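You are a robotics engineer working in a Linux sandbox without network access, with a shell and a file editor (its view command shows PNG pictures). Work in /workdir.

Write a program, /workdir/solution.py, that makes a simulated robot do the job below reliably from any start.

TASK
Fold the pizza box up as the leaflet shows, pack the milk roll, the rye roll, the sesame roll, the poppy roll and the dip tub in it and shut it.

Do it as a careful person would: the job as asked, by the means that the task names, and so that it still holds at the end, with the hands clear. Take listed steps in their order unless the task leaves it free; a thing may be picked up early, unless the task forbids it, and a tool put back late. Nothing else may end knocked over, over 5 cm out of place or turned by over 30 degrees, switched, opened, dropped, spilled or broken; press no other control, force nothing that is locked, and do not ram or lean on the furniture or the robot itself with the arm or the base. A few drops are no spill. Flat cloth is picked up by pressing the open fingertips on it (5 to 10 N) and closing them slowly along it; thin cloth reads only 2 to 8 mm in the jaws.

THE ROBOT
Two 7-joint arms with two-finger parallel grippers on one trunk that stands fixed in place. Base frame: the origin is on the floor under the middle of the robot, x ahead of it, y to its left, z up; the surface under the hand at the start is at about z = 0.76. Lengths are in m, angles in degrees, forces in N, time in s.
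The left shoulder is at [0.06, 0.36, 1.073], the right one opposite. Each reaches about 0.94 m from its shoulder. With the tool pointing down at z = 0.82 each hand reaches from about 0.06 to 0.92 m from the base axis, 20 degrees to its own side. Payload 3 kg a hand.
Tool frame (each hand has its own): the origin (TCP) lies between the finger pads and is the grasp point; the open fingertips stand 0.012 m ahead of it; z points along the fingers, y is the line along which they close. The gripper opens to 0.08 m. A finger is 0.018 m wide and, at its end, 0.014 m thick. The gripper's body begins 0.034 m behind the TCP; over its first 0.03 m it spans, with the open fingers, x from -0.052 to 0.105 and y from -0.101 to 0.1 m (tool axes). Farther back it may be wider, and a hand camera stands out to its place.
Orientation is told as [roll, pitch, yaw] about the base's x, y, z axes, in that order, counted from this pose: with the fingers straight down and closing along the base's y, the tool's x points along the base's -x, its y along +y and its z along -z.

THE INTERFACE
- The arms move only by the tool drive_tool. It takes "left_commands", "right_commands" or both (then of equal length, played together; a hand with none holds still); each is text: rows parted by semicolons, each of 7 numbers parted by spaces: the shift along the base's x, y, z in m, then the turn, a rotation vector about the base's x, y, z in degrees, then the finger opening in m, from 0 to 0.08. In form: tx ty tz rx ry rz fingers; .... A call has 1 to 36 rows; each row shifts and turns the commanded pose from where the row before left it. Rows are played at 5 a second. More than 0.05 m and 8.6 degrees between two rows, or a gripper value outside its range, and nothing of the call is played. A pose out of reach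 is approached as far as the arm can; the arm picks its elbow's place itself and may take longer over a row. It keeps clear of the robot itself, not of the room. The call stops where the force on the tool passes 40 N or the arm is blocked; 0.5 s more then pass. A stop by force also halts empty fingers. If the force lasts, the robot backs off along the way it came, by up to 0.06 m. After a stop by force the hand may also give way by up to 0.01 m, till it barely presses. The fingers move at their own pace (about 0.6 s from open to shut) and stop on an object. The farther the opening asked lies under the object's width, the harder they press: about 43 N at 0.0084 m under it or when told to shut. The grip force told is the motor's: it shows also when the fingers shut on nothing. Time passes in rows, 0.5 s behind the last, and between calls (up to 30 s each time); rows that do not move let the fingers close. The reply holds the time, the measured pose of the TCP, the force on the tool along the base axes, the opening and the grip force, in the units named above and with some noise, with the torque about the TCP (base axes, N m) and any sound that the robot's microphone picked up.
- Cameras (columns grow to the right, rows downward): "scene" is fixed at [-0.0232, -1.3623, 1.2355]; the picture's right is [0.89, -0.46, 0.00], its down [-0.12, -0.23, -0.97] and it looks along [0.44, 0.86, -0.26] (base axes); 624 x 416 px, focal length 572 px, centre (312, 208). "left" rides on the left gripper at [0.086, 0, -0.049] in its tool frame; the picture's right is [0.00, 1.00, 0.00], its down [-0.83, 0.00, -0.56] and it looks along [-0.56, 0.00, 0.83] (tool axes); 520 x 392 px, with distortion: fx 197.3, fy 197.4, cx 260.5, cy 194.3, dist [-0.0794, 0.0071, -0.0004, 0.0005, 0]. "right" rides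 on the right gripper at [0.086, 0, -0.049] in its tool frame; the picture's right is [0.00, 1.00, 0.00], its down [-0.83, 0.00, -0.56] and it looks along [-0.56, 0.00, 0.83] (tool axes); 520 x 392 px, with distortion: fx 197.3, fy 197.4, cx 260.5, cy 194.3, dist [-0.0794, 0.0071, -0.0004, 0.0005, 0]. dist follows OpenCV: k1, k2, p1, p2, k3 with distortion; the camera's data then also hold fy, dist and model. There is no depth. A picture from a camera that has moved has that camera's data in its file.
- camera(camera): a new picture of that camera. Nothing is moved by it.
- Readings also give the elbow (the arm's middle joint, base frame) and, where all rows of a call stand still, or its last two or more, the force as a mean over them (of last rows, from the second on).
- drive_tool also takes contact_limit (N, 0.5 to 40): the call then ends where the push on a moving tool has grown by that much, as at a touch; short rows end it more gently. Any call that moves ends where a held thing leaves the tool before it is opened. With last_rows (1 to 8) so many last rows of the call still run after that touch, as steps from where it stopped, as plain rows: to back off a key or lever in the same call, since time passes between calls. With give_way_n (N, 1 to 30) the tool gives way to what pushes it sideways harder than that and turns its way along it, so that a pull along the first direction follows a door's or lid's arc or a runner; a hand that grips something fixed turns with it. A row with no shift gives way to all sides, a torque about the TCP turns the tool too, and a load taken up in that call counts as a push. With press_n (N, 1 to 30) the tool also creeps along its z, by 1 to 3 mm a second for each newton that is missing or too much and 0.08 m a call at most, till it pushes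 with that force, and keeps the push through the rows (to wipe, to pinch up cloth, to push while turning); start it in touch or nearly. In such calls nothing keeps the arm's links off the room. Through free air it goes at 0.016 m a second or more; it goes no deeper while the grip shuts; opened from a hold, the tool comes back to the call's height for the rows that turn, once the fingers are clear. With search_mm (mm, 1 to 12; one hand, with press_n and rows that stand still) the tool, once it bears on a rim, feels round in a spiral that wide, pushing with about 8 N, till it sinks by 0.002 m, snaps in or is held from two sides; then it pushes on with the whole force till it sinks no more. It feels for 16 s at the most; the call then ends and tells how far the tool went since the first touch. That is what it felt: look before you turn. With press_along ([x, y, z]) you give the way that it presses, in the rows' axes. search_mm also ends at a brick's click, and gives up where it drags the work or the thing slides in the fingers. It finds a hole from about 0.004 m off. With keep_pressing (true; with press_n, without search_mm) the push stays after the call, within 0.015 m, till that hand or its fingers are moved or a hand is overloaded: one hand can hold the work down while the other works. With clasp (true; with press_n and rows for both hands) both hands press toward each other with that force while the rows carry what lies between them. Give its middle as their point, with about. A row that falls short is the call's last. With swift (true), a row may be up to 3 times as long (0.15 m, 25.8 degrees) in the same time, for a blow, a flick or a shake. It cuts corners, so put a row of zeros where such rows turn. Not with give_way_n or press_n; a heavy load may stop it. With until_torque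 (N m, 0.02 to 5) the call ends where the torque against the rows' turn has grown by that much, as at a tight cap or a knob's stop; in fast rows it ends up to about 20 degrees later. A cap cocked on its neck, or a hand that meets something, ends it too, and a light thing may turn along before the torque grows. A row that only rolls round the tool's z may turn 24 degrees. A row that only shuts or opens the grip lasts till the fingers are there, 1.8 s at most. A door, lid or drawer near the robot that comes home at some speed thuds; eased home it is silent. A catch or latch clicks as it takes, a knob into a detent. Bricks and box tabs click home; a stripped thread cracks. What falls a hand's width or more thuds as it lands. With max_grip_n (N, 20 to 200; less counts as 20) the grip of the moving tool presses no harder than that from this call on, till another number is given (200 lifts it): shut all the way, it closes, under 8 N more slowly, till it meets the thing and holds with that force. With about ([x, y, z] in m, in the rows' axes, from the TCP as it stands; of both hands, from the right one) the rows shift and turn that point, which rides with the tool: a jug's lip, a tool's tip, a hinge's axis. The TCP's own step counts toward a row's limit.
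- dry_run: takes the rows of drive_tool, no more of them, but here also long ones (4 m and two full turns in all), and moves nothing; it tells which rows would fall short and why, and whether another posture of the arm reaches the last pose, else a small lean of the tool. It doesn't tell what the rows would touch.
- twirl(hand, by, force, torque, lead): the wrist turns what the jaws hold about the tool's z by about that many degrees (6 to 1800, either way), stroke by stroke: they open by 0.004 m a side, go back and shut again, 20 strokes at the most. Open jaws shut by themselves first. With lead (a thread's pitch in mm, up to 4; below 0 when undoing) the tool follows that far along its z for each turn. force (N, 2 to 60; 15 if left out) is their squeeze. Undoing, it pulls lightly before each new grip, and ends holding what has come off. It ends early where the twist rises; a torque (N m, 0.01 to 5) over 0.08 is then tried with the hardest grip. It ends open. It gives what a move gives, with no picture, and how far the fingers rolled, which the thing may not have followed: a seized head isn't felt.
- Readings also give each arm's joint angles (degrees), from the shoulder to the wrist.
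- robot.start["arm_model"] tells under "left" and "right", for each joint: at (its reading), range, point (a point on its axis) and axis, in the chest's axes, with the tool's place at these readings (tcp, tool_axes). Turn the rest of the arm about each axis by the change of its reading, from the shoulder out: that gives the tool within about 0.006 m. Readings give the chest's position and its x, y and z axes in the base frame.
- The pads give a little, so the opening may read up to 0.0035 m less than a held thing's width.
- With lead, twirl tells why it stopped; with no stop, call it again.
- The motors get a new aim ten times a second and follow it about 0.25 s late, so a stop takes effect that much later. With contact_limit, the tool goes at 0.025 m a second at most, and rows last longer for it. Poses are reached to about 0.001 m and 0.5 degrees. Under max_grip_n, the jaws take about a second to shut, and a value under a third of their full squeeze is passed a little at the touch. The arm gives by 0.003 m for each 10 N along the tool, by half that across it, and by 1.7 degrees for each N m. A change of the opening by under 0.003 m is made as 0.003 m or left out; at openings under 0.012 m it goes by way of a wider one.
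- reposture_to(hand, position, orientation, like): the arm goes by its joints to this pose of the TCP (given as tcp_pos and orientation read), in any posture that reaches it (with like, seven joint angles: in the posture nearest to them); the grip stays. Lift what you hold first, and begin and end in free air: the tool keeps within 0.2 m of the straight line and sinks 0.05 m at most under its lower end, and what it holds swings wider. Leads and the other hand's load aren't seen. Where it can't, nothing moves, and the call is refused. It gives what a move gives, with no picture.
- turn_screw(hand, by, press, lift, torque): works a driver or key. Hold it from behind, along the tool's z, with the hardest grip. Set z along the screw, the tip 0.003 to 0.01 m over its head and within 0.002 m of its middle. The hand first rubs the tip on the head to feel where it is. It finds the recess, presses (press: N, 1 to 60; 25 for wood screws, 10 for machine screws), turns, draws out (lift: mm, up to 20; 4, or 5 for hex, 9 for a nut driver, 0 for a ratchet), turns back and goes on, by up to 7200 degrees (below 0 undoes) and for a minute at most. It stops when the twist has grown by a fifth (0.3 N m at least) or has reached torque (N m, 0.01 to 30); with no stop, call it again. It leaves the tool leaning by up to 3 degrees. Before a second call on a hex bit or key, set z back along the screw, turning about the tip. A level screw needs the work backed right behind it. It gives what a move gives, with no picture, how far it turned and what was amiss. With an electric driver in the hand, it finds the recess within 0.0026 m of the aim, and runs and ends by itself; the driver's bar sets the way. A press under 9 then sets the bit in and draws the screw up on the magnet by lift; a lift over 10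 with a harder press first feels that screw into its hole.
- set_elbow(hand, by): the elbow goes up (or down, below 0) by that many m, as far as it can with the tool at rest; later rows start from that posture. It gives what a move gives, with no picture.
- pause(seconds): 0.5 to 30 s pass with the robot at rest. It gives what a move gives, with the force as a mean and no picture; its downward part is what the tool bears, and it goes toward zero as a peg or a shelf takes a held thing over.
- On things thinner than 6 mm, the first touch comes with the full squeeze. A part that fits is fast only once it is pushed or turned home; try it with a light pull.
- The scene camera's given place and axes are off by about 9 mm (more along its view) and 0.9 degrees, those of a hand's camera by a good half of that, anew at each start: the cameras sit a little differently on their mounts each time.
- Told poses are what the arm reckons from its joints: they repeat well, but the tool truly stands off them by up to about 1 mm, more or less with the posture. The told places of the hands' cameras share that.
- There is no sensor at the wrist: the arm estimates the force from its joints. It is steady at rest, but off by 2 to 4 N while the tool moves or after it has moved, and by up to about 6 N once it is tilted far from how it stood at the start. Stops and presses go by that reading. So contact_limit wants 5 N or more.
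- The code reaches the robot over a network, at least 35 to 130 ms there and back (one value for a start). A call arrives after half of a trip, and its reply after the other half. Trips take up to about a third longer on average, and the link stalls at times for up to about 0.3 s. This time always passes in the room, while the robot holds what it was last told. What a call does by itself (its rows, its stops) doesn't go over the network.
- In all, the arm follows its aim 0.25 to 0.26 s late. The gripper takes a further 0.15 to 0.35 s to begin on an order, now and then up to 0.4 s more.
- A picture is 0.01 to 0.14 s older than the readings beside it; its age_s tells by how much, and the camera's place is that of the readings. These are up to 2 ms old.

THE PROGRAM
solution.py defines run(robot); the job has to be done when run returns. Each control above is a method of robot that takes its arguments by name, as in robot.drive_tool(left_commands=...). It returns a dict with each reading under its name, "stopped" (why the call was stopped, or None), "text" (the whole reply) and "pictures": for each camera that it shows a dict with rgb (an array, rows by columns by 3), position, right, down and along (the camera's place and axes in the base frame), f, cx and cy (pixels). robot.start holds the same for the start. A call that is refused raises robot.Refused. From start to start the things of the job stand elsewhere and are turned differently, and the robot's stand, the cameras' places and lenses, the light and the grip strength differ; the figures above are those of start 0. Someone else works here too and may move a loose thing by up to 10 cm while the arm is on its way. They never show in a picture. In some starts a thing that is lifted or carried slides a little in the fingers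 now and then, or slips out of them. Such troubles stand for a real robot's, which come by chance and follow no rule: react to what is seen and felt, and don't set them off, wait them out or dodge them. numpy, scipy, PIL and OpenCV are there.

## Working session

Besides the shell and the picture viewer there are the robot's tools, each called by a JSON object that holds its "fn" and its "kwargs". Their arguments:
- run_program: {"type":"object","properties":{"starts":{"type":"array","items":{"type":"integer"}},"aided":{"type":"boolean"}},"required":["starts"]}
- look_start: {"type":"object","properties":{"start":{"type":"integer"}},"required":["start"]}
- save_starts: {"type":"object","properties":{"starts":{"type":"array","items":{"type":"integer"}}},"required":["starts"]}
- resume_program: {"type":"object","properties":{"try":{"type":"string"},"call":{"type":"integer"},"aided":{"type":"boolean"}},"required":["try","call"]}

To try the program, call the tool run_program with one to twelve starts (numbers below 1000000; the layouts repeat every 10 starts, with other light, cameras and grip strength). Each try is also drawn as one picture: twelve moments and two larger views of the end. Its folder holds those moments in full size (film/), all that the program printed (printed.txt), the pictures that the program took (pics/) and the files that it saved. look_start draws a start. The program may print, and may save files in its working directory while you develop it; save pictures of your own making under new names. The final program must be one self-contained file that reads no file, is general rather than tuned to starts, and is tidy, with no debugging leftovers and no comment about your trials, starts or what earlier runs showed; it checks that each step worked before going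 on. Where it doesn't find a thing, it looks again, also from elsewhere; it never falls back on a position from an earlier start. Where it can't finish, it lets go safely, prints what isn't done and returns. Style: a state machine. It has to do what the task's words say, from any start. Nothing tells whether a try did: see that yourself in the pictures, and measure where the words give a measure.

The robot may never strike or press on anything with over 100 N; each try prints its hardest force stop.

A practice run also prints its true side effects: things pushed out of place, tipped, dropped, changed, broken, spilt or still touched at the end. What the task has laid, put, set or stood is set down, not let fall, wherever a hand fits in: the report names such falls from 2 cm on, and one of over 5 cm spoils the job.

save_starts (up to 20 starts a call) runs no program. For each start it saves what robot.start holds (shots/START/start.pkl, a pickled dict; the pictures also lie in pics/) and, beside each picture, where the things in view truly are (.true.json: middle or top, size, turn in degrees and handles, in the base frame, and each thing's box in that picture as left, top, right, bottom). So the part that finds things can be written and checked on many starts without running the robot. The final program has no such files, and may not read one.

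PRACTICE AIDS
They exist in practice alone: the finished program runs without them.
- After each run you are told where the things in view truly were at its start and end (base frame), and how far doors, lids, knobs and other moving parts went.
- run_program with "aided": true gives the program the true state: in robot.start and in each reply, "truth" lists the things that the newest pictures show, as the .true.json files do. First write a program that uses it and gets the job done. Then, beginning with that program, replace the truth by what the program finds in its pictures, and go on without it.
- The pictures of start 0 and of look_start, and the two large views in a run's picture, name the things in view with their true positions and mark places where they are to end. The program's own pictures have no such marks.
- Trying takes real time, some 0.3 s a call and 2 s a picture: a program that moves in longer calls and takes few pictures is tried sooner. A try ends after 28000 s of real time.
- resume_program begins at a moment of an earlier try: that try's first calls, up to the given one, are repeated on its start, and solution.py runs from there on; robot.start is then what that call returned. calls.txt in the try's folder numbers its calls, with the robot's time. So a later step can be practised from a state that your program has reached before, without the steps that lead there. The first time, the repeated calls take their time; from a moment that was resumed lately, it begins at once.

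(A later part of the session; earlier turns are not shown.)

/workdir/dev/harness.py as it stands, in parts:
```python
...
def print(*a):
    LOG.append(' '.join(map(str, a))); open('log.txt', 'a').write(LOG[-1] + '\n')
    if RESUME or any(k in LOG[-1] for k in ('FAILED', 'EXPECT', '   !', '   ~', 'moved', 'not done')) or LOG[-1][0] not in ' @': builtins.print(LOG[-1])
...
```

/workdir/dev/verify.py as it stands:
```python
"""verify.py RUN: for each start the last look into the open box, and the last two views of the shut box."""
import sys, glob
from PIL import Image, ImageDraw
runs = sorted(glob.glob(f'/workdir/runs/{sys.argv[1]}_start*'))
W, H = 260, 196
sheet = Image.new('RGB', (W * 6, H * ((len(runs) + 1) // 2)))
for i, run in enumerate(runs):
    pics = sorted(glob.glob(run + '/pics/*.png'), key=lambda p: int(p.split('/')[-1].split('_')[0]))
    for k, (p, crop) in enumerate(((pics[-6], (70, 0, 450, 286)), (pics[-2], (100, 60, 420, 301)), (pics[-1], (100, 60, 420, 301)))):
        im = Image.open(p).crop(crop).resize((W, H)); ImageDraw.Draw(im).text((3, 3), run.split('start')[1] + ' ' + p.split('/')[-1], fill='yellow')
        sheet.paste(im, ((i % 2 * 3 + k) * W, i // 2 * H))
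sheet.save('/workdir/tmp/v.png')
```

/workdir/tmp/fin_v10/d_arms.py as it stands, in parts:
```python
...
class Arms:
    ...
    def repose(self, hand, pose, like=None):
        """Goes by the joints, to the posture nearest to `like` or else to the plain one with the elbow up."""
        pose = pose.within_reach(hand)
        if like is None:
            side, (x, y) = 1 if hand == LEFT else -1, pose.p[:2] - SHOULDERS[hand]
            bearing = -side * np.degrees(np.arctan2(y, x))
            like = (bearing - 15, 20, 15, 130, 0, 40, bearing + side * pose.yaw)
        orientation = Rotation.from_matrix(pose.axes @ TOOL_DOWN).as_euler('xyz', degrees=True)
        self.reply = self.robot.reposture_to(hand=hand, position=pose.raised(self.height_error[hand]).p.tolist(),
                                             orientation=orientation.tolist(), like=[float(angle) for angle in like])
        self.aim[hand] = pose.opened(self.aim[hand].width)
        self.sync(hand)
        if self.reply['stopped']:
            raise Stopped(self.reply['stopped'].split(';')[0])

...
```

{"fn": "run_program", "kwargs": {"starts": [8010,8121,8232,8343,8454,8565,8676,8787,8898,8909]}}

```text
start 8010: the program ran to its end; ended at 893 s after 487 calls; force stops 0; side effects: none; picture: runs/159_start8010/film.png
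truly, at the start (base frame, m): pizza box middle [0.604, -0.254, 0.761], turned -178.0 degrees; milk roll middle [0.475, 0.113, 0.782], turned -80.0 degrees; pizza box inside top [0.604, -0.256, 0.763], turned -178.0 degrees; rye roll middle [0.489, 0.03, 0.781], turned -55.0 degrees; sesame roll middle [0.56, 0.127, 0.781], turned -30.0 degrees; poppy roll middle [0.574, 0.044, 0.781], turned -5.0 degrees; dip tub middle [0.669, 0.04, 0.773], turned -88.0 degrees; pizza box right front ear middle [0.482, -0.136, 0.761], turned to -0.0 degrees (shut 90.0, open 0.0); pizza box right side middle [0.486, -0.258, 0.761], turned to 0.0 degrees (shut 90.0, open 0.0); pizza box front wall middle [0.6, -0.131, 0.761], turned to -0.0 degrees (shut 90.0, open 0.0); pizza box wall top middle [0.599, -0.101, 0.761], turned to -0.0 degrees (shut 90.0, open 0.0); pizza box inner wall middle [0.598, -0.072, 0.761], turned to -0.0 degrees (shut 90.0, open 0.0); pizza box right back ear middle [0.49, -0.381, 0.761], turned to 0.0 degrees (shut 90.0, open 0.0); pizza box left front ear middle [0.718, -0.128, 0.761], turned to -0.0 degrees (shut 90.0, open 0.0); pizza box back wall middle [0.608, -0.378, 0.761], turned to -0.0 degrees (shut 90.0, open 0.0); pizza box left side middle [0.722, -0.25, 0.761], turned to 0.0 degrees (shut 90.0, open 0.0)
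truly, at the end (base frame, m): pizza box wall top middle [0.518, -0.049, 0.815], turned to 87.6 degrees (shut 90.0, open 0.0); pizza box lid middle [0.518, -0.149, 0.813], turned to 93.0 degrees (shut 90.0, open 0.0); pizza box lid flap middle [0.518, -0.057, 0.79], turned to 86.8 degrees (shut 90.0, open 0.0); pizza box inner wall middle [0.518, -0.053, 0.789], turned to 91.6 degrees (shut 90.0, open 0.0); pizza box front wall middle [0.518, -0.045, 0.788], turned to 89.5 degrees (shut 90.0, open 0.0); pizza box right side middle [0.426, -0.142, 0.788], turned to 89.6 degrees (shut 90.0, open 0.0); pizza box left lid wing middle [0.604, -0.146, 0.792], turned to 91.5 degrees (shut 90.0, open 0.0); pizza box left side middle [0.609, -0.143, 0.788], turned to 90.1 degrees (shut 90.0, open 0.0); pizza box back wall middle [0.517, -0.24, 0.788], turned to 87.7 degrees (shut 90.0, open 0.0); bread board middle [0.525, 0.078, 0.764], turned -80.0 degrees; pizza box leaflet middle [0.829, 0.158, 0.893], turned -79.0 degrees
truly, parts that move: pizza box right front ear turns from 90 (shut) to 0 (open) degrees: -0 at the start, -52.4 to 163.6 on the way, 89.6 at the end; pizza box right side turns from 90 (shut) to 0 (open) degrees: 0 at the start, 0 to 155.2 on the way, 89.6 at the end; pizza box front wall turns from 90 (shut) to 0 (open) degrees: -0 at the start, -0.3 to 90.5 on the way, 89.5 at the end; pizza box wall top turns from 90 (shut) to 0 (open) degrees: -0 at the start, -0 to 97.8 on the way, 87.6 at the end; pizza box inner wall turns from 90 (shut) to 0 (open) degrees: -0 at the start, -0 to 113.1 on the way, 91.6 at the end; pizza box right back ear turns from 90 (shut) to 0 (open) degrees: 0 at the start, -59.5 to 172 on the way, 89.5 at the end; pizza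 box left front ear turns from 90 (shut) to 0 (open) degrees: -0 at the start, -64.6 to 162.3 on the way, 89.6 at the end; pizza box back wall turns from 90 (shut) to 0 (open) degrees: -0 at the start, -0.1 to 90.5 on the way, 87.7 at the end

start 8121: the program ran to its end; ended at 925 s after 501 calls; force stops 0; side effects: none; picture: runs/159_start8121/film.png
truly, at the start (base frame, m): pizza box middle [0.627, -0.153, 0.761], turned 165.0 degrees; milk roll middle [0.487, 0.222, 0.782], turned -90.0 degrees; pizza box inside top [0.627, -0.155, 0.763], turned 165.0 degrees; rye roll middle [0.487, 0.138, 0.781], turned -65.0 degrees; sesame roll middle [0.573, 0.222, 0.781], turned -40.0 degrees; poppy roll middle [0.573, 0.138, 0.781], turned -15.0 degrees; dip tub middle [0.671, 0.11, 0.773], turned -81.0 degrees; bread board middle [0.53, 0.18, 0.764], turned -90.0 degrees; pizza box leaflet middle [0.83, 0.26, 0.893], turned -75.0 degrees; pizza box right side middle [0.513, -0.124, 0.761], turned to 0.0 degrees (shut 90.0, open 0.0); pizza box back wall middle [0.596, -0.273, 0.761], turned to -0.0 degrees (shut 90.0, open 0.0); pizza box right back ear middle [0.482, -0.242, 0.761], turned to 0.0 degrees (shut 90.0, open 0.0); pizza box left side middle [0.741, -0.183, 0.761], turned to 0.0 degrees (shut 90.0, open 0.0); pizza box front wall middle [0.658, -0.034, 0.761], turned to -0.0 degrees (shut 90.0, open 0.0); pizza box left back ear middle [0.711, -0.302, 0.761], turned to 0.0 degrees (shut 90.0, open 0.0); pizza box right front ear middle [0.543, -0.005, 0.761], turned to -0.0 degrees (shut 90.0, open 0.0)
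truly, at the end (base frame, m): pizza box wall top middle [0.515, -0.007, 0.815], turned to 87.4 degrees (shut 90.0, open 0.0); pizza box lid middle [0.516, -0.108, 0.811], turned to 94.3 degrees (shut 90.0, open 0.0); pizza box inner wall middle [0.515, -0.011, 0.789], turned to 92.0 degrees (shut 90.0, open 0.0); pizza box lid flap middle [0.515, -0.015, 0.786], turned to 85.3 degrees (shut 90.0, open 0.0); pizza box front wall middle [0.515, -0.004, 0.788], turned to 89.5 degrees (shut 90.0, open 0.0); pizza box right lid wing middle [0.429, -0.106, 0.79], turned to 91.6 degrees (shut 90.0, open 0.0); pizza box right side middle [0.424, -0.101, 0.788], turned to 89.8 degrees (shut 90.0, open 0.0); pizza box left lid wing middle [0.602, -0.104, 0.79], turned to 91.7 degrees (shut 90.0, open 0.0); pizza box left side middle [0.607, -0.1, 0.788], turned to 89.7 degrees (shut 90.0, open 0.0); pizza box back wall middle [0.516, -0.198, 0.788], turned to 87.7 degrees (shut 90.0, open 0.0); bread board middle [0.53, 0.18, 0.764], turned -90.0 degrees
truly, parts that move: pizza box right side turns from 90 (shut) to 0 (open) degrees: 0 at the start, 0 to 155.3 on the way, 89.8 at the end; pizza box back wall turns from 90 (shut) to 0 (open) degrees: -0 at the start, -0.1 to 90.5 on the way, 87.7 at the end; pizza box right back ear turns from 90 (shut) to 0 (open) degrees: 0 at the start, -59.6 to 161.8 on the way, 89.5 at the end; pizza box left side turns from 90 (shut) to 0 (open) degrees: 0 at the start, -0.1 to 156.6 on the way, 89.7 at the end; pizza box front wall turns from 90 (shut) to 0 (open) degrees: -0 at the start, -0.4 to 90.5 on the way, 89.5 at the end; pizza box left back ear turns from 90 (shut) to 0 (open) degrees: 0 at the start, -55.2 to 162.5 on the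 way, 89.5 at the end; pizza box right front ear turns from 90 (shut) to 0 (open) degrees: -0 at the start, -52.7 to 162.5 on the way, 89.6 at the end; pizza box wall top turns from 90 (shut) to 0 (open) degrees: -0 at the start, -0 to 97.3 on the way, 87.4 at the end

start 8232: the program ran to its end; ended at 892 s after 480 calls; force stops 0; side effects: none; picture: runs/159_start8232/film.png
truly, at the start (base frame, m): pizza box middle [0.549, -0.22, 0.761], turned -157.0 degrees; milk roll middle [0.437, 0.172, 0.782], turned -90.0 degrees; pizza box inside top [0.55, -0.222, 0.763], turned -157.0 degrees; rye roll middle [0.437, 0.088, 0.781], turned -65.0 degrees; sesame roll middle [0.523, 0.172, 0.781], turned -40.0 degrees; poppy roll middle [0.523, 0.088, 0.781], turned -15.0 degrees; dip tub middle [0.621, 0.085, 0.773], turned -82.0 degrees; pizza box right side middle [0.44, -0.267, 0.761], turned to 0.0 degrees (shut 90.0, open 0.0); pizza box front wall middle [0.5, -0.107, 0.761], turned to -0.0 degrees (shut 90.0, open 0.0); pizza box right front ear middle [0.392, -0.154, 0.761], turned to -0.0 degrees (shut 90.0, open 0.0); pizza box back wall middle [0.598, -0.333, 0.761], turned to -0.0 degrees (shut 90.0, open 0.0); pizza box right back ear middle [0.489, -0.379, 0.761], turned to 0.0 degrees (shut 90.0, open 0.0); pizza box wall top middle [0.489, -0.079, 0.761], turned to -0.0 degrees (shut 90.0, open 0.0); pizza box left side middle [0.658, -0.174, 0.761], turned to 0.0 degrees (shut 90.0, open 0.0); pizza box inner wall middle [0.477, -0.052, 0.761], turned to -0.0 degrees (shut 90.0, open 0.0); pizza box left front ear middle [0.609, -0.061, 0.761], turned to -0.0 degrees (shut 90.0, open 0.0)
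truly, at the end (base frame, m): pizza box wall top middle [0.506, -0.01, 0.815], turned to 88.7 degrees (shut 90.0, open 0.0); pizza box lid middle [0.506, -0.111, 0.814], turned to 92.8 degrees (shut 90.0, open 0.0); pizza box lid flap middle [0.506, -0.019, 0.791], turned to 86.9 degrees (shut 90.0, open 0.0); pizza box inner wall middle [0.506, -0.014, 0.789], turned to 90.6 degrees (shut 90.0, open 0.0); pizza box front wall middle [0.506, -0.007, 0.788], turned to 89.5 degrees (shut 90.0, open 0.0); pizza box right lid wing middle [0.42, -0.108, 0.793], turned to 92.1 degrees (shut 90.0, open 0.0); pizza box left lid wing middle [0.593, -0.107, 0.793], turned to 91.7 degrees (shut 90.0, open 0.0); pizza box right side middle [0.415, -0.104, 0.788], turned to 89.9 degrees (shut 90.0, open 0.0); pizza box left side middle [0.598, -0.104, 0.788], turned to 90.1 degrees (shut 90.0, open 0.0); pizza box back wall middle [0.506, -0.201, 0.788], turned to 87.6 degrees (shut 90.0, open 0.0); bread board middle [0.48, 0.13, 0.764], turned -90.0 degrees; pizza box leaflet middle [0.78, 0.21, 0.893], turned -75.0 degrees
truly, parts that move: pizza box right side turns from 90 (shut) to 0 (open) degrees: 0 at the start, 0 to 155.5 on the way, 89.9 at the end; pizza box front wall turns from 90 (shut) to 0 (open) degrees: -0 at the start, -0.3 to 90.5 on the way, 89.5 at the end; pizza box right front ear turns from 90 (shut) to 0 (open) degrees: -0 at the start, -52.9 to 162.7 on the way, 89.6 at the end; pizza box back wall turns from 90 (shut) to 0 (open) degrees: -0 at the start, -0.1 to 90.5 on the way, 87.6 at the end; pizza box right back ear turns from 90 (shut) to 0 (open) degrees: 0 at the start, -60.5 to 162.1 on the way, 89.5 at the end; pizza box wall top turns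 from 90 (shut) to 0 (open) degrees: -0 at the start, -0 to 97.2 on the way, 88.7 at the end; pizza box left side turns from 90 (shut) to 0 (open) degrees: 0 at the start, -0.1 to 156.5 on the way, 90.1 at the end; pizza box inner wall turns from 90 (shut) to 0 (open) degrees: -0 at the start, -0 to 107.5 on the way, 90.6 at the end

start 8343: the program ran to its end; ended at 905 s after 506 calls; force stops 0; side effects: none; picture: runs/159_start8343/film.png
truly, at the start (base frame, m): pizza box middle [0.608, -0.288, 0.761], turned -171.0 degrees; milk roll middle [0.47, 0.145, 0.782], turned -77.0 degrees; pizza box inside top [0.608, -0.29, 0.763], turned -171.0 degrees; rye roll middle [0.488, 0.063, 0.781], turned -52.0 degrees; sesame roll middle [0.554, 0.164, 0.781], turned -27.0 degrees; poppy roll middle [0.572, 0.082, 0.781], turned -2.0 degrees; dip tub middle [0.671, 0.062, 0.773], turned -99.0 degrees; pizza box right side middle [0.491, -0.307, 0.761], turned to 0.0 degrees (shut 90.0, open 0.0); pizza box right front ear middle [0.472, -0.186, 0.761], turned to -0.0 degrees (shut 90.0, open 0.0); pizza box front wall middle [0.588, -0.166, 0.761], turned to -0.0 degrees (shut 90.0, open 0.0); pizza box right back ear middle [0.511, -0.428, 0.761], turned to 0.0 degrees (shut 90.0, open 0.0); pizza box wall top middle [0.583, -0.137, 0.761], turned to -0.0 degrees (shut 90.0, open 0.0); pizza box back wall middle [0.628, -0.41, 0.761], turned to -0.0 degrees (shut 90.0, open 0.0); pizza box inner wall middle [0.579, -0.108, 0.761], turned to -0.0 degrees (shut 90.0, open 0.0); pizza box left side middle [0.725, -0.269, 0.761], turned to 0.0 degrees (shut 90.0, open 0.0); pizza box left front ear middle [0.705, -0.148, 0.761], turned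 to -0.0 degrees (shut 90.0, open 0.0)
truly, at the end (base frame, m): pizza box wall top middle [0.515, -0.019, 0.815], turned to 88.2 degrees (shut 90.0, open 0.0); pizza box lid middle [0.515, -0.12, 0.813], turned to 93.0 degrees (shut 90.0, open 0.0); pizza box lid flap middle [0.515, -0.027, 0.79], turned to 86.8 degrees (shut 90.0, open 0.0); pizza box inner wall middle [0.515, -0.023, 0.789], turned to 91.0 degrees (shut 90.0, open 0.0); pizza box front wall middle [0.515, -0.016, 0.788], turned to 89.5 degrees (shut 90.0, open 0.0); pizza box right lid wing middle [0.429, -0.116, 0.793], turned to 92.3 degrees (shut 90.0, open 0.0); pizza box right side middle [0.424, -0.113, 0.788], turned to 89.6 degrees (shut 90.0, open 0.0); pizza box left side middle [0.607, -0.113, 0.788], turned to 90.3 degrees (shut 90.0, open 0.0); pizza box back wall middle [0.515, -0.21, 0.788], turned to 87.6 degrees (shut 90.0, open 0.0); bread board middle [0.521, 0.114, 0.764], turned -77.0 degrees; pizza box leaflet middle [0.83, 0.16, 0.893], turned -75.0 degrees
truly, parts that move: pizza box right side turns from 90 (shut) to 0 (open) degrees: 0 at the start, 0 to 155.4 on the way, 89.6 at the end; pizza box right front ear turns from 90 (shut) to 0 (open) degrees: -0 at the start, -53 to 162.6 on the way, 89.6 at the end; pizza box front wall turns from 90 (shut) to 0 (open) degrees: -0 at the start, -0.2 to 90.5 on the way, 89.5 at the end; pizza box right back ear turns from 90 (shut) to 0 (open) degrees: 0 at the start, -60.2 to 162.5 on the way, 89.5 at the end; pizza box wall top turns from 90 (shut) to 0 (open) degrees: -0 at the start, -0 to 97.2 on the way, 88.2 at the end; pizza box back wall turns from 90 (shut) to 0 (open) degrees: -0 at the start, -0.1 to 90.5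 on the way, 87.6 at the end; pizza box inner wall turns from 90 (shut) to 0 (open) degrees: -0 at the start, -0 to 109.6 on the way, 91 at the end; pizza box left side turns from 90 (shut) to 0 (open) degrees: 0 at the start, -0.1 to 156.5 on the way, 90.3 at the end

start 8454: the program ran to its end; ended at 951 s after 530 calls; force stops 0; side effects: none; picture: runs/159_start8454/film.png
truly, at the start (base frame, m): pizza box middle [0.563, -0.32, 0.761], turned -164.0 degrees; milk roll middle [0.487, 0.072, 0.782], turned -90.0 degrees; pizza box inside top [0.564, -0.322, 0.763], turned -164.0 degrees; rye roll middle [0.487, -0.012, 0.781], turned -65.0 degrees; sesame roll middle [0.573, 0.072, 0.781], turned -40.0 degrees; poppy roll middle [0.573, -0.012, 0.781], turned -15.0 degrees; dip tub middle [0.666, -0.011, 0.773], turned -77.0 degrees; bread board middle [0.53, 0.03, 0.764], turned -90.0 degrees; pizza box leaflet middle [0.83, 0.11, 0.893], turned -75.0 degrees; pizza box right side middle [0.449, -0.352, 0.761], turned to 0.0 degrees (shut 90.0, open 0.0); pizza box right back ear middle [0.483, -0.47, 0.761], turned to 0.0 degrees (shut 90.0, open 0.0); pizza box back wall middle [0.596, -0.439, 0.761], turned to -0.0 degrees (shut 90.0, open 0.0); pizza box right front ear middle [0.417, -0.234, 0.761], turned to -0.0 degrees (shut 90.0, open 0.0); pizza box right lid wing middle [0.525, -0.585, 0.761], turned to 0.0 degrees (shut 90.0, open 0.0); pizza box front wall middle [0.53, -0.201, 0.761], turned to -0.0 degrees (shut 90.0, open 0.0); pizza box inner wall middle [0.514, -0.144, 0.761], turned to 0.0 degrees (shut 90.0, open 0.0)
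truly, at the end (base frame, m): pizza box wall top middle [0.517, -0.095, 0.815], turned to 88.1 degrees (shut 90.0, open 0.0); pizza box lid middle [0.517, -0.195, 0.813], turned to 93.0 degrees (shut 90.0, open 0.0); pizza box lid flap middle [0.517, -0.103, 0.79], turned to 86.8 degrees (shut 90.0, open 0.0); pizza box inner wall middle [0.517, -0.099, 0.789], turned to 91.2 degrees (shut 90.0, open 0.0); pizza box front wall middle [0.517, -0.092, 0.788], turned to 89.5 degrees (shut 90.0, open 0.0); pizza box right lid wing middle [0.431, -0.192, 0.793], turned to 92.3 degrees (shut 90.0, open 0.0); pizza box right side middle [0.425, -0.188, 0.788], turned to 89.9 degrees (shut 90.0, open 0.0); pizza box left lid wing middle [0.603, -0.193, 0.792], turned to 91.8 degrees (shut 90.0, open 0.0); pizza box left side middle [0.608, -0.189, 0.788], turned to 89.9 degrees (shut 90.0, open 0.0); pizza box back wall middle [0.516, -0.286, 0.788], turned to 87.7 degrees (shut 90.0, open 0.0); bread board middle [0.53, 0.03, 0.764], turned -90.0 degrees; pizza box leaflet middle [0.83, 0.11, 0.893], turned -75.0 degrees
truly, parts that move: pizza box right side turns from 90 (shut) to 0 (open) degrees: 0 at the start, 0 to 155.6 on the way, 89.9 at the end; pizza box right back ear turns from 90 (shut) to 0 (open) degrees: 0 at the start, -61.1 to 162.6 on the way, 89.5 at the end; pizza box back wall turns from 90 (shut) to 0 (open) degrees: -0 at the start, -1.8 to 90.5 on the way, 87.7 at the end; pizza box right front ear turns from 90 (shut) to 0 (open) degrees: -0 at the start, -52.8 to 161.6 on the way, 89.6 at the end; pizza box right lid wing turns from 90 (shut) to 0 (open) degrees: 0 at the start, 0 to 172 on the way, 92.3 at the end; pizza box front wall turns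 from 90 (shut) to 0 (open) degrees: -0 at the start, -0.3 to 90.5 on the way, 89.5 at the end; pizza box inner wall turns from 90 (shut) to 0 (open) degrees: 0 at the start, 0 to 111.7 on the way, 91.2 at the end; pizza box lid turns from 90 (shut) to 0 (open) degrees: 0 at the start, -2.2 to 93 on the way, 93 at the end

start 8565: the program ran to its end; ended at 892 s after 497 calls; force stops 0; side effects: none; picture: runs/159_start8565/film.png
truly, at the start (base frame, m): pizza box middle [0.717, -0.247, 0.761], turned -176.0 degrees; milk roll middle [0.582, 0.175, 0.782], turned -87.0 degrees; pizza box inside top [0.717, -0.248, 0.763], turned -176.0 degrees; rye roll middle [0.587, 0.092, 0.781], turned -62.0 degrees; sesame roll middle [0.668, 0.18, 0.781], turned -37.0 degrees; poppy roll middle [0.672, 0.096, 0.781], turned -12.0 degrees; dip tub middle [0.775, 0.09, 0.773], turned -90.0 degrees; pizza box right side middle [0.599, -0.256, 0.761], turned to 0.0 degrees (shut 90.0, open 0.0); pizza box right back ear middle [0.608, -0.378, 0.761], turned to 0.0 degrees (shut 90.0, open 0.0); pizza box right front ear middle [0.59, -0.133, 0.761], turned to -0.0 degrees (shut 90.0, open 0.0); pizza box back wall middle [0.726, -0.37, 0.761], turned to -0.0 degrees (shut 90.0, open 0.0); pizza box front wall middle [0.707, -0.124, 0.761], turned to -0.0 degrees (shut 90.0, open 0.0); pizza box right lid wing middle [0.627, -0.499, 0.761], turned to 0.0 degrees (shut 90.0, open 0.0); pizza box wall top middle [0.705, -0.094, 0.761], turned to -0.0 degrees (shut 90.0, open 0.0); bread board middle [0.627, 0.136, 0.764], turned -87.0 degrees; pizza box lid middle [0.735, -0.487, 0.761], turned to 0.0 degrees (shut 90.0, open 0.0)
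truly, at the end (base frame, m): pizza box wall top middle [0.615, -0.01, 0.815], turned to 88.7 degrees (shut 90.0, open 0.0); pizza box lid middle [0.616, -0.11, 0.813], turned to 93.1 degrees (shut 90.0, open 0.0); pizza box lid flap middle [0.615, -0.018, 0.79], turned to 86.7 degrees (shut 90.0, open 0.0); pizza box inner wall middle [0.615, -0.014, 0.789], turned to 90.6 degrees (shut 90.0, open 0.0); pizza box front wall middle [0.615, -0.006, 0.788], turned to 89.5 degrees (shut 90.0, open 0.0); pizza box right lid wing middle [0.529, -0.107, 0.792], turned to 92.0 degrees (shut 90.0, open 0.0); pizza box right side middle [0.524, -0.104, 0.788], turned to 89.8 degrees (shut 90.0, open 0.0); pizza box left lid wing middle [0.702, -0.107, 0.792], turned to 92.2 degrees (shut 90.0, open 0.0); pizza box left side middle [0.707, -0.103, 0.788], turned to 89.7 degrees (shut 90.0, open 0.0); pizza box back wall middle [0.616, -0.201, 0.788], turned to 87.7 degrees (shut 90.0, open 0.0); bread board middle [0.627, 0.136, 0.764], turned -87.0 degrees; pizza box leaflet middle [0.93, 0.21, 0.893], turned -75.0 degrees
truly, parts that move: pizza box right side turns from 90 (shut) to 0 (open) degrees: 0 at the start, 0 to 155.5 on the way, 89.8 at the end; pizza box right back ear turns from 90 (shut) to 0 (open) degrees: 0 at the start, -60.6 to 162.7 on the way, 89.5 at the end; pizza box right front ear turns from 90 (shut) to 0 (open) degrees: -0 at the start, -52.5 to 161.9 on the way, 89.6 at the end; pizza box back wall turns from 90 (shut) to 0 (open) degrees: -0 at the start, -0.1 to 90.5 on the way, 87.7 at the end; pizza box front wall turns from 90 (shut) to 0 (open) degrees: -0 at the start, -0.5 to 90.5 on the way, 89.5 at the end; pizza box right lid wing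 turns from 90 (shut) to 0 (open) degrees: 0 at the start, 0 to 172 on the way, 92 at the end; pizza box wall top turns from 90 (shut) to 0 (open) degrees: -0 at the start, -0 to 97.6 on the way, 88.7 at the end; pizza box lid turns from 90 (shut) to 0 (open) degrees: 0 at the start, -1.9 to 93.1 on the way, 93.1 at the end

start 8676: the program ran to its end; ended at 963 s after 518 calls; force stops 0; side effects: none; picture: runs/159_start8676/film.png
truly, at the start (base frame, m): pizza box middle [0.552, -0.188, 0.761], turned 150.0 degrees; milk roll middle [0.435, 0.242, 0.782], turned -88.0 degrees; pizza box inside top [0.551, -0.189, 0.763], turned 150.0 degrees; rye roll middle [0.439, 0.158, 0.781], turned -63.0 degrees; sesame roll middle [0.521, 0.245, 0.781], turned -38.0 degrees; poppy roll middle [0.525, 0.162, 0.781], turned -13.0 degrees; dip tub middle [0.625, 0.14, 0.773], turned -90.0 degrees; pizza box leaflet middle [0.78, 0.26, 0.893], turned -75.0 degrees; pizza box right side middle [0.449, -0.129, 0.761], turned to 0.0 degrees (shut 90.0, open 0.0); pizza box right front ear middle [0.51, -0.023, 0.761], turned to -0.0 degrees (shut 90.0, open 0.0); bread board middle [0.48, 0.202, 0.764], turned -88.0 degrees; pizza box front wall middle [0.613, -0.08, 0.761], turned to -0.0 degrees (shut 90.0, open 0.0); pizza box wall top middle [0.628, -0.054, 0.761], turned to -0.0 degrees (shut 90.0, open 0.0); pizza box inner wall middle [0.642, -0.029, 0.761], turned to -0.0 degrees (shut 90.0, open 0.0); pizza box right back ear middle [0.389, -0.236, 0.761], turned to 0.0 degrees (shut 90.0, open 0.0); pizza box back wall middle [0.491, -0.295, 0.761], turned to -0.0 degrees (shut 90.0, open 0.0)
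truly, at the end (base frame, m): pizza box wall top middle [0.507, -0.011, 0.815], turned to 89.3 degrees (shut 90.0, open 0.0); pizza box lid middle [0.507, -0.111, 0.814], turned to 92.7 degrees (shut 90.0, open 0.0); pizza box lid flap middle [0.507, -0.019, 0.791], turned to 87.1 degrees (shut 90.0, open 0.0); pizza box inner wall middle [0.507, -0.014, 0.788], turned to 89.9 degrees (shut 90.0, open 0.0); pizza box front wall middle [0.507, -0.007, 0.788], turned to 89.5 degrees (shut 90.0, open 0.0); pizza box right lid wing middle [0.421, -0.108, 0.793], turned to 91.8 degrees (shut 90.0, open 0.0); pizza box left lid wing middle [0.594, -0.108, 0.793], turned to 91.1 degrees (shut 90.0, open 0.0); pizza box right side middle [0.416, -0.104, 0.788], turned to 89.9 degrees (shut 90.0, open 0.0); pizza box left side middle [0.599, -0.104, 0.788], turned to 90.2 degrees (shut 90.0, open 0.0); pizza box back wall middle [0.507, -0.202, 0.788], turned to 87.6 degrees (shut 90.0, open 0.0); bread board middle [0.48, 0.202, 0.764], turned -88.0 degrees; pizza box leaflet middle [0.78, 0.26, 0.893], turned -75.0 degrees
truly, parts that move: pizza box right side turns from 90 (shut) to 0 (open) degrees: 0 at the start, 0 to 155.7 on the way, 89.9 at the end; pizza box right front ear turns from 90 (shut) to 0 (open) degrees: -0 at the start, -54 to 162.6 on the way, 89.6 at the end; pizza box front wall turns from 90 (shut) to 0 (open) degrees: -0 at the start, -0.6 to 90.5 on the way, 89.5 at the end; pizza box wall top turns from 90 (shut) to 0 (open) degrees: -0 at the start, -0 to 97.2 on the way, 89.3 at the end; pizza box inner wall turns from 90 (shut) to 0 (open) degrees: -0 at the start, -0 to 108.5 on the way, 89.9 at the end; pizza box right back ear turns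 from 90 (shut) to 0 (open) degrees: 0 at the start, -61 to 161.8 on the way, 89.5 at the end; pizza box back wall turns from 90 (shut) to 0 (open) degrees: -0 at the start, -0.1 to 90.5 on the way, 87.6 at the end; pizza box left side turns from 90 (shut) to 0 (open) degrees: 0 at the start, -0.1 to 156.7 on the way, 90.2 at the end

start 8787: the program ran to its end; ended at 934 s after 514 calls; force stops 0; side effects: none; picture: runs/159_start8787/film.png
truly, at the start (base frame, m): pizza box middle [0.586, -0.151, 0.761], turned -171.0 degrees; milk roll middle [0.487, 0.222, 0.782], turned -90.0 degrees; pizza box inside top [0.586, -0.153, 0.763], turned -171.0 degrees; rye roll middle [0.487, 0.138, 0.781], turned -65.0 degrees; sesame roll middle [0.573, 0.222, 0.781], turned -40.0 degrees; poppy roll middle [0.573, 0.138, 0.781], turned -15.0 degrees; dip tub middle [0.667, 0.129, 0.773], turned -85.0 degrees; pizza box right side middle [0.47, -0.171, 0.761], turned to 0.0 degrees (shut 90.0, open 0.0); pizza box right front ear middle [0.45, -0.05, 0.761], turned to -0.0 degrees (shut 90.0, open 0.0); pizza box front wall middle [0.566, -0.03, 0.761], turned to -0.0 degrees (shut 90.0, open 0.0); pizza box wall top middle [0.561, 0.0, 0.761], turned to -0.0 degrees (shut 90.0, open 0.0); pizza box inner wall middle [0.556, 0.029, 0.761], turned to -0.0 degrees (shut 90.0, open 0.0); pizza box right back ear middle [0.49, -0.291, 0.761], turned to 0.0 degrees (shut 90.0, open 0.0); bread board middle [0.53, 0.18, 0.764], turned -90.0 degrees; pizza box back wall middle [0.606, -0.273, 0.761], turned to -0.0 degrees (shut 90.0, open 0.0); pizza box left side middle [0.703, -0.132, 0.761], turned to 0.0 degrees (shut 90.0, open 0.0)
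truly, at the end (base frame, m): pizza box wall top middle [0.52, -0.012, 0.815], turned to 88.0 degrees (shut 90.0, open 0.0); pizza box lid middle [0.519, -0.112, 0.813], turned to 93.0 degrees (shut 90.0, open 0.0); pizza box lid flap middle [0.52, -0.02, 0.79], turned to 86.7 degrees (shut 90.0, open 0.0); pizza box inner wall middle [0.52, -0.015, 0.789], turned to 91.2 degrees (shut 90.0, open 0.0); pizza box front wall middle [0.52, -0.008, 0.788], turned to 89.5 degrees (shut 90.0, open 0.0); pizza box right lid wing middle [0.432, -0.108, 0.792], turned to 91.7 degrees (shut 90.0, open 0.0); pizza box right side middle [0.427, -0.104, 0.788], turned to 89.6 degrees (shut 90.0, open 0.0); pizza box left side middle [0.61, -0.106, 0.788], turned to 89.7 degrees (shut 90.0, open 0.0); pizza box back wall middle [0.517, -0.203, 0.788], turned to 87.7 degrees (shut 90.0, open 0.0); bread board middle [0.53, 0.18, 0.764], turned -90.0 degrees
truly, parts that move: pizza box right side turns from 90 (shut) to 0 (open) degrees: 0 at the start, 0 to 155.4 on the way, 89.6 at the end; pizza box right front ear turns from 90 (shut) to 0 (open) degrees: -0 at the start, -52.8 to 162.7 on the way, 89.6 at the end; pizza box front wall turns from 90 (shut) to 0 (open) degrees: -0 at the start, -0.5 to 90.5 on the way, 89.5 at the end; pizza box wall top turns from 90 (shut) to 0 (open) degrees: -0 at the start, -0 to 97.1 on the way, 88 at the end; pizza box inner wall turns from 90 (shut) to 0 (open) degrees: -0 at the start, -0 to 109.4 on the way, 91.2 at the end; pizza box right back ear turns from 90 (shut) to 0 (open) degrees: 0 at the start, -59.8 to 162 on the way, 89.5 at the end; pizza box back wall turns from 90 (shut) to 0 (open) degrees: -0 at the start, -1.3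 to 90.5 on the way, 87.7 at the end; pizza box left side turns from 90 (shut) to 0 (open) degrees: 0 at the start, -0.1 to 156.5 on the way, 89.7 at the end

start 8898: the program ran to its end; ended at 885 s after 488 calls; force stops 0; side effects: none; picture: runs/159_start8898/film.png
truly, at the start (base frame, m): pizza box middle [0.614, -0.148, 0.761], turned -175.0 degrees; milk roll middle [0.479, 0.215, 0.782], turned -83.0 degrees; pizza box inside top [0.614, -0.15, 0.763], turned -175.0 degrees; rye roll middle [0.49, 0.132, 0.781], turned -58.0 degrees; sesame roll middle [0.564, 0.226, 0.781], turned -33.0 degrees; poppy roll middle [0.575, 0.143, 0.781], turned -8.0 degrees; dip tub middle [0.668, 0.147, 0.773], turned -91.0 degrees; bread board middle [0.527, 0.179, 0.764], turned -83.0 degrees; pizza box right side middle [0.496, -0.158, 0.761], turned to 0.0 degrees (shut 90.0, open 0.0); pizza box right back ear middle [0.506, -0.28, 0.761], turned to 0.0 degrees (shut 90.0, open 0.0); pizza box back wall middle [0.624, -0.271, 0.761], turned to -0.0 degrees (shut 90.0, open 0.0); pizza box right front ear middle [0.486, -0.036, 0.761], turned to -0.0 degrees (shut 90.0, open 0.0); pizza box front wall middle [0.603, -0.025, 0.761], turned to -0.0 degrees (shut 90.0, open 0.0); pizza box wall top middle [0.601, 0.004, 0.761], turned to -0.0 degrees (shut 90.0, open 0.0); pizza box left side middle [0.731, -0.139, 0.761], turned to 0.0 degrees (shut 90.0, open 0.0); pizza box inner wall middle [0.599, 0.034, 0.761], turned to -0.0 degrees (shut 90.0, open 0.0)
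truly, at the end (base frame, m): pizza box wall top middle [0.519, -0.011, 0.815], turned to 88.7 degrees (shut 90.0, open 0.0); pizza box lid middle [0.518, -0.112, 0.814], turned to 92.8 degrees (shut 90.0, open 0.0); pizza box lid flap middle [0.518, -0.02, 0.791], turned to 86.9 degrees (shut 90.0, open 0.0); pizza box inner wall middle [0.519, -0.015, 0.789], turned to 90.6 degrees (shut 90.0, open 0.0); pizza box front wall middle [0.519, -0.008, 0.788], turned to 89.5 degrees (shut 90.0, open 0.0); pizza box right lid wing middle [0.432, -0.108, 0.793], turned to 91.9 degrees (shut 90.0, open 0.0); pizza box right side middle [0.426, -0.105, 0.788], turned to 89.8 degrees (shut 90.0, open 0.0); pizza box left side middle [0.61, -0.105, 0.788], turned to 89.9 degrees (shut 90.0, open 0.0); pizza box back wall middle [0.518, -0.203, 0.788], turned to 87.6 degrees (shut 90.0, open 0.0); bread board middle [0.527, 0.179, 0.764], turned -83.0 degrees
truly, parts that move: pizza box right side turns from 90 (shut) to 0 (open) degrees: 0 at the start, 0 to 155.5 on the way, 89.8 at the end; pizza box right back ear turns from 90 (shut) to 0 (open) degrees: 0 at the start, -60.4 to 161.4 on the way, 89.5 at the end; pizza box back wall turns from 90 (shut) to 0 (open) degrees: -0 at the start, -1.8 to 90.5 on the way, 87.6 at the end; pizza box right front ear turns from 90 (shut) to 0 (open) degrees: -0 at the start, -52.9 to 162.3 on the way, 89.6 at the end; pizza box front wall turns from 90 (shut) to 0 (open) degrees: -0 at the start, -0.5 to 90.5 on the way, 89.5 at the end; pizza box wall top turns from 90 (shut) to 0 (open) degrees: -0 at the start, -0 to 97.2 on the way, 88.7 at the end; pizza box left side turns from 90 (shut) to 0 (open) degrees: 0 at the start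, -0.1 to 156.7 on the way, 89.9 at the end; pizza box inner wall turns from 90 (shut) to 0 (open) degrees: -0 at the start, -0 to 110.7 on the way, 90.6 at the end

start 8909: the program ran to its end; ended at 924 s after 507 calls; force stops 0; side effects: none; picture: runs/159_start8909/film.png
truly, at the start (base frame, m): pizza box middle [0.676, -0.15, 0.761], turned -165.0 degrees; milk roll middle [0.584, 0.204, 0.782], turned -92.0 degrees; pizza box inside top [0.676, -0.152, 0.763], turned -165.0 degrees; rye roll middle [0.581, 0.12, 0.781], turned -67.0 degrees; sesame roll middle [0.67, 0.201, 0.781], turned -42.0 degrees; poppy roll middle [0.667, 0.117, 0.781], turned -17.0 degrees; dip tub middle [0.766, 0.132, 0.773], turned -91.0 degrees; pizza box right side middle [0.562, -0.182, 0.761], turned to 0.0 degrees (shut 90.0, open 0.0); pizza box right back ear middle [0.595, -0.3, 0.761], turned to 0.0 degrees (shut 90.0, open 0.0); pizza box right front ear middle [0.529, -0.063, 0.761], turned to -0.0 degrees (shut 90.0, open 0.0); pizza box back wall middle [0.709, -0.269, 0.761], turned to -0.0 degrees (shut 90.0, open 0.0); pizza box front wall middle [0.643, -0.031, 0.761], turned to -0.0 degrees (shut 90.0, open 0.0); bread board middle [0.626, 0.161, 0.764], turned -92.0 degrees; pizza box wall top middle [0.635, -0.002, 0.761], turned to -0.0 degrees (shut 90.0, open 0.0); pizza box right lid wing middle [0.637, -0.415, 0.761], turned to 0.0 degrees (shut 90.0, open 0.0); pizza box inner wall middle [0.627, 0.026, 0.761], turned to -0.0 degrees (shut 90.0, open 0.0)
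truly, at the end (base frame, m): pizza box wall top middle [0.616, -0.011, 0.815], turned to 88.4 degrees (shut 90.0, open 0.0); pizza box lid middle [0.615, -0.111, 0.814], turned to 92.8 degrees (shut 90.0, open 0.0); pizza box lid flap middle [0.616, -0.019, 0.791], turned to 86.9 degrees (shut 90.0, open 0.0); pizza box inner wall middle [0.616, -0.014, 0.789], turned to 90.8 degrees (shut 90.0, open 0.0); pizza box front wall middle [0.616, -0.007, 0.788], turned to 89.5 degrees (shut 90.0, open 0.0); pizza box right side middle [0.523, -0.104, 0.788], turned to 89.5 degrees (shut 90.0, open 0.0); pizza box left lid wing middle [0.702, -0.108, 0.793], turned to 91.2 degrees (shut 90.0, open 0.0); pizza box left side middle [0.707, -0.105, 0.788], turned to 89.7 degrees (shut 90.0, open 0.0); pizza box back wall middle [0.615, -0.202, 0.788], turned to 87.6 degrees (shut 90.0, open 0.0); bread board middle [0.626, 0.161, 0.764], turned -92.0 degrees
truly, parts that move: pizza box right side turns from 90 (shut) to 0 (open) degrees: 0 at the start, 0 to 155.1 on the way, 89.5 at the end; pizza box right back ear turns from 90 (shut) to 0 (open) degrees: 0 at the start, -59.1 to 162.6 on the way, 89.5 at the end; pizza box right front ear turns from 90 (shut) to 0 (open) degrees: -0 at the start, -52.3 to 162.5 on the way, 89.6 at the end; pizza box back wall turns from 90 (shut) to 0 (open) degrees: -0 at the start, -0.2 to 90.5 on the way, 87.6 at the end; pizza box front wall turns from 90 (shut) to 0 (open) degrees: -0 at the start, -0.2 to 90.5 on the way, 89.5 at the end; pizza box wall top turns from 90 (shut) to 0 (open) degrees: -0 at the start, -0 to 97.3 on the way, 88.4 at the end; pizza box right lid wing turns from 90 (shut) to 0 (open) degrees: 0 at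 the start, 0 to 172 on the way, 91.9 at the end; pizza box inner wall turns from 90 (shut) to 0 (open) degrees: -0 at the start, -0 to 114.7 on the way, 90.8 at the end
```

```bash
cd /workdir; python dev/verify.py 159; for d in runs/159_*; do echo "$d: $(wc -c < $d/printed.txt) bytes printed; stops: $(grep -c -i 'stopped\|left the tool' $d/calls.txt)"; done; head -3 runs/159_start8454/calls.txt
```

```text
runs/159_start8010: 0 bytes printed; stops: 0
runs/159_start8121: 0 bytes printed; stops: 0
runs/159_start8232: 0 bytes printed; stops: 0
runs/159_start8343: 0 bytes printed; stops: 0
runs/159_start8454: 0 bytes printed; stops: 0
runs/159_start8565: 0 bytes printed; stops: 0
runs/159_start8676: 0 bytes printed; stops: 0
runs/159_start8787: 0 bytes printed; stops: 0
runs/159_start8898: 0 bytes printed; stops: 0
runs/159_start8909: 0 bytes printed; stops: 0
1 1.4 s drive_tool
2 3.1 s drive_tool
3 3.1 s camera
```

View /workdir/tmp/v.png

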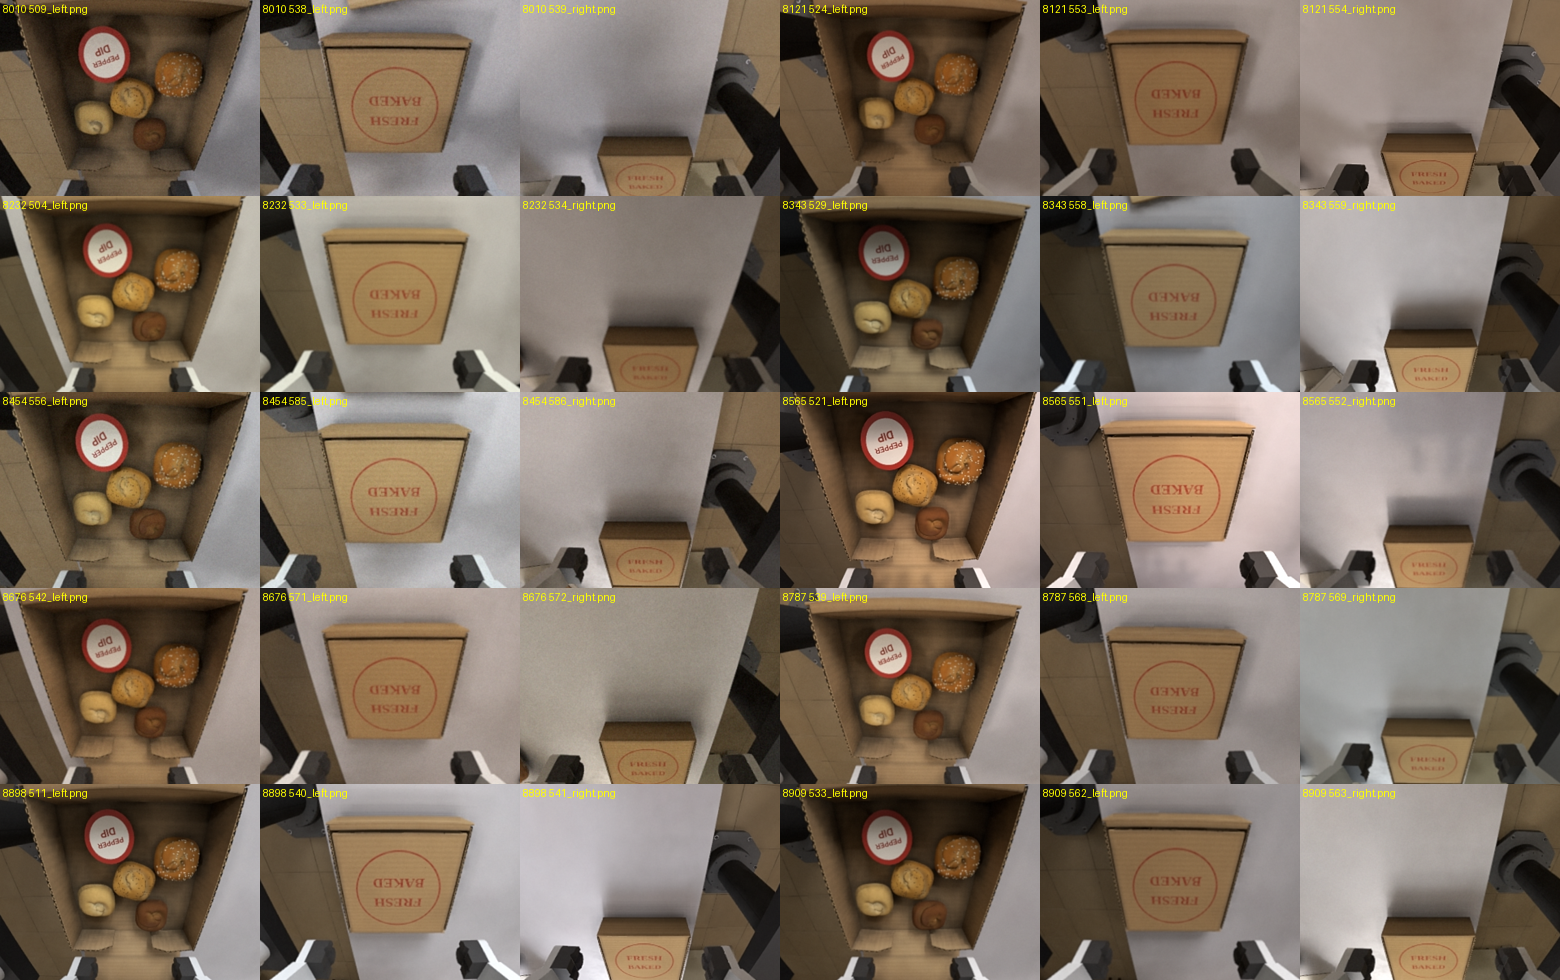

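```bash
cd /workdir; cat > dev/pattern.py <<'E'
"""pattern.py RUN: the calls of the packing phase in short (c = picture, F = feel, r = reposture), to spot repeated grasps."""
import sys, glob, re
for d in sorted(glob.glob(f'/workdir/runs/{sys.argv[1]}_*')):
    s=''.join({'camera':'c','pause':'p','drive_tool':'','reposture_to':'r'}.get(l.split()[-1],'?') for l in open(d+'/calls.txt')).replace('ppppp','F')
    k=s.index('F'); print(d[-4:], 'before:', s[:k].count('c'), 'pictures |', s[k:])
E
python dev/pattern.py 159
```

```text
8010 before: 35 pictures | FFFcFcccFFcFcccFFFcFcccFFcFccccFcFcrrccrcrrcc
8121 before: 36 pictures | FFFFcFcccFFcFcccFFcFcccFFcFcccFcFcrrccrcrrcc
8232 before: 36 pictures | FFFcFcccFcFcccFFFcFcccFFcFcccFcFcrrccrcrrcc
8343 before: 36 pictures | FFFcFcccFFcFcccFFFcFcccFFFcFcccccFrccFcrrccrcrrcc
8454 before: 36 pictures | FFFcFcccFFcFcFcFcFcccFFFcFcccFFFcFcccFcFcrrccrcrrcc
8565 before: 35 pictures | FFFcFcccFFcFcccFFFcFcccFFFcFcccFcFcrrccrcrrcc
8676 before: 37 pictures | FFFcFcccFFcFcccFFFFcFcccFFFcFcccFcFcrrccrcrrcc
8787 before: 36 pictures | FFFFcFcccFFcFcccFFFFcFcccFFFcFcccFcFcrrccrcrrcc
8898 before: 35 pictures | FFFcFcccFFcFcccFFFcFcccFFFcFcccFcFcrrccrcrrcc
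8909 before: 36 pictures | FFFFcFcccFcFcccFFFcFcccFFFcFcccFcFcrrccrcrrcc
```

```bash
cd /workdir; for s in 8454 8343 8010; do echo $s; ls runs/159_start$s/pics | grep -v json | tail -34 | tr '\n' ' '; echo; done; cat cat.py | head -20
```

```text
8454
259_right.png 268_left.png 327_left.png 328_right.png 340_left.png 341_right.png 344_left.png 347_left.png 373_left.png 383_left.png 386_left.png 389_left.png 407_left.png 415_left.png 422_left.png 435_left.png 445_left.png 448_left.png 451_left.png 477_left.png 487_left.png 490_left.png 493_left.png 519_left.png 529_left.png 533_left.png 536_left.png 546_left.png 556_left.png 560_left.png 561_right.png 577_left.png 585_left.png 586_right.png 
8343
251_right.png 260_left.png 318_left.png 319_right.png 331_left.png 332_right.png 335_left.png 338_left.png 364_left.png 375_left.png 378_left.png 381_left.png 398_left.png 409_left.png 412_left.png 415_left.png 441_left.png 451_left.png 454_left.png 457_left.png 483_left.png 493_left.png 496_left.png 499_left.png 502_left.png 506_left.png 517_right.png 519_left.png 529_left.png 533_left.png 534_right.png 550_left.png 558_left.png 559_right.png 
8010
217_left.png 244_left.png 245_right.png 254_left.png 312_left.png 313_right.png 325_left.png 326_right.png 329_left.png 333_left.png 358_left.png 369_left.png 372_left.png 375_left.png 393_left.png 403_left.png 406_left.png 409_left.png 435_left.png 445_left.png 449_left.png 452_left.png 469_left.png 477_left.png 483_left.png 486_left.png 489_left.png 499_left.png 509_left.png 513_left.png 514_right.png 530_left.png 538_left.png 539_right.png 
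import sys,glob,cv2,numpy as np
# cat.py RUN name[:x0,y0,x1,y1] ... -> tmp/v.png
d=sorted(glob.glob('/workdir/runs/%s*'%sys.argv[1]))[-1]; ims=[]
for a in sys.argv[2:]:
    n,*c=a.split(':'); f=(glob.glob(d+'/pics/'+n+'*.png')+glob.glob(d+'/'+n+'*.png'))[0]; im=cv2.imread(f)
    if c: x0,y0,x1,y1=map(int,c[0].split(',')); im=im[y0:y1,x0:x1]
    ims.append(cv2.resize(im,None,fx=392/im.shape[0],fy=392/im.shape[0],interpolation=cv2.INTER_CUBIC)[:392])
rows=[np.hstack(ims[i:i+3]) for i in range(0,len(ims),3)]; W=max(r.shape[1] for r in rows)
cv2.imwrite('/workdir/tmp/v.png',np.vstack([np.pad(r,((0,0),(0,W-r.shape[1]),(0,0))) for r in rows]))
```

```bash
cd /workdir; python - <<'E'
import cv2,numpy as np,glob
rows=[]
for s,ns in (('8454',(407,415,422,435)),('8343',(496,499,506,519)),('8010',(469,477,483,486))):
    r=[]
    for n in ns:
        im=cv2.resize(cv2.imread(glob.glob(f'runs/159_start{s}/pics/{n}_*.png')[0]),(364,274),interpolation=cv2.INTER_AREA); cv2.putText(im,f'{s} {n}',(4,14),0,.45,(0,255,255)); r.append(im)
    rows.append(np.hstack(r))
cv2.imwrite('tmp/v.png',np.vstack(rows))
E
```

```text
(no output)
```

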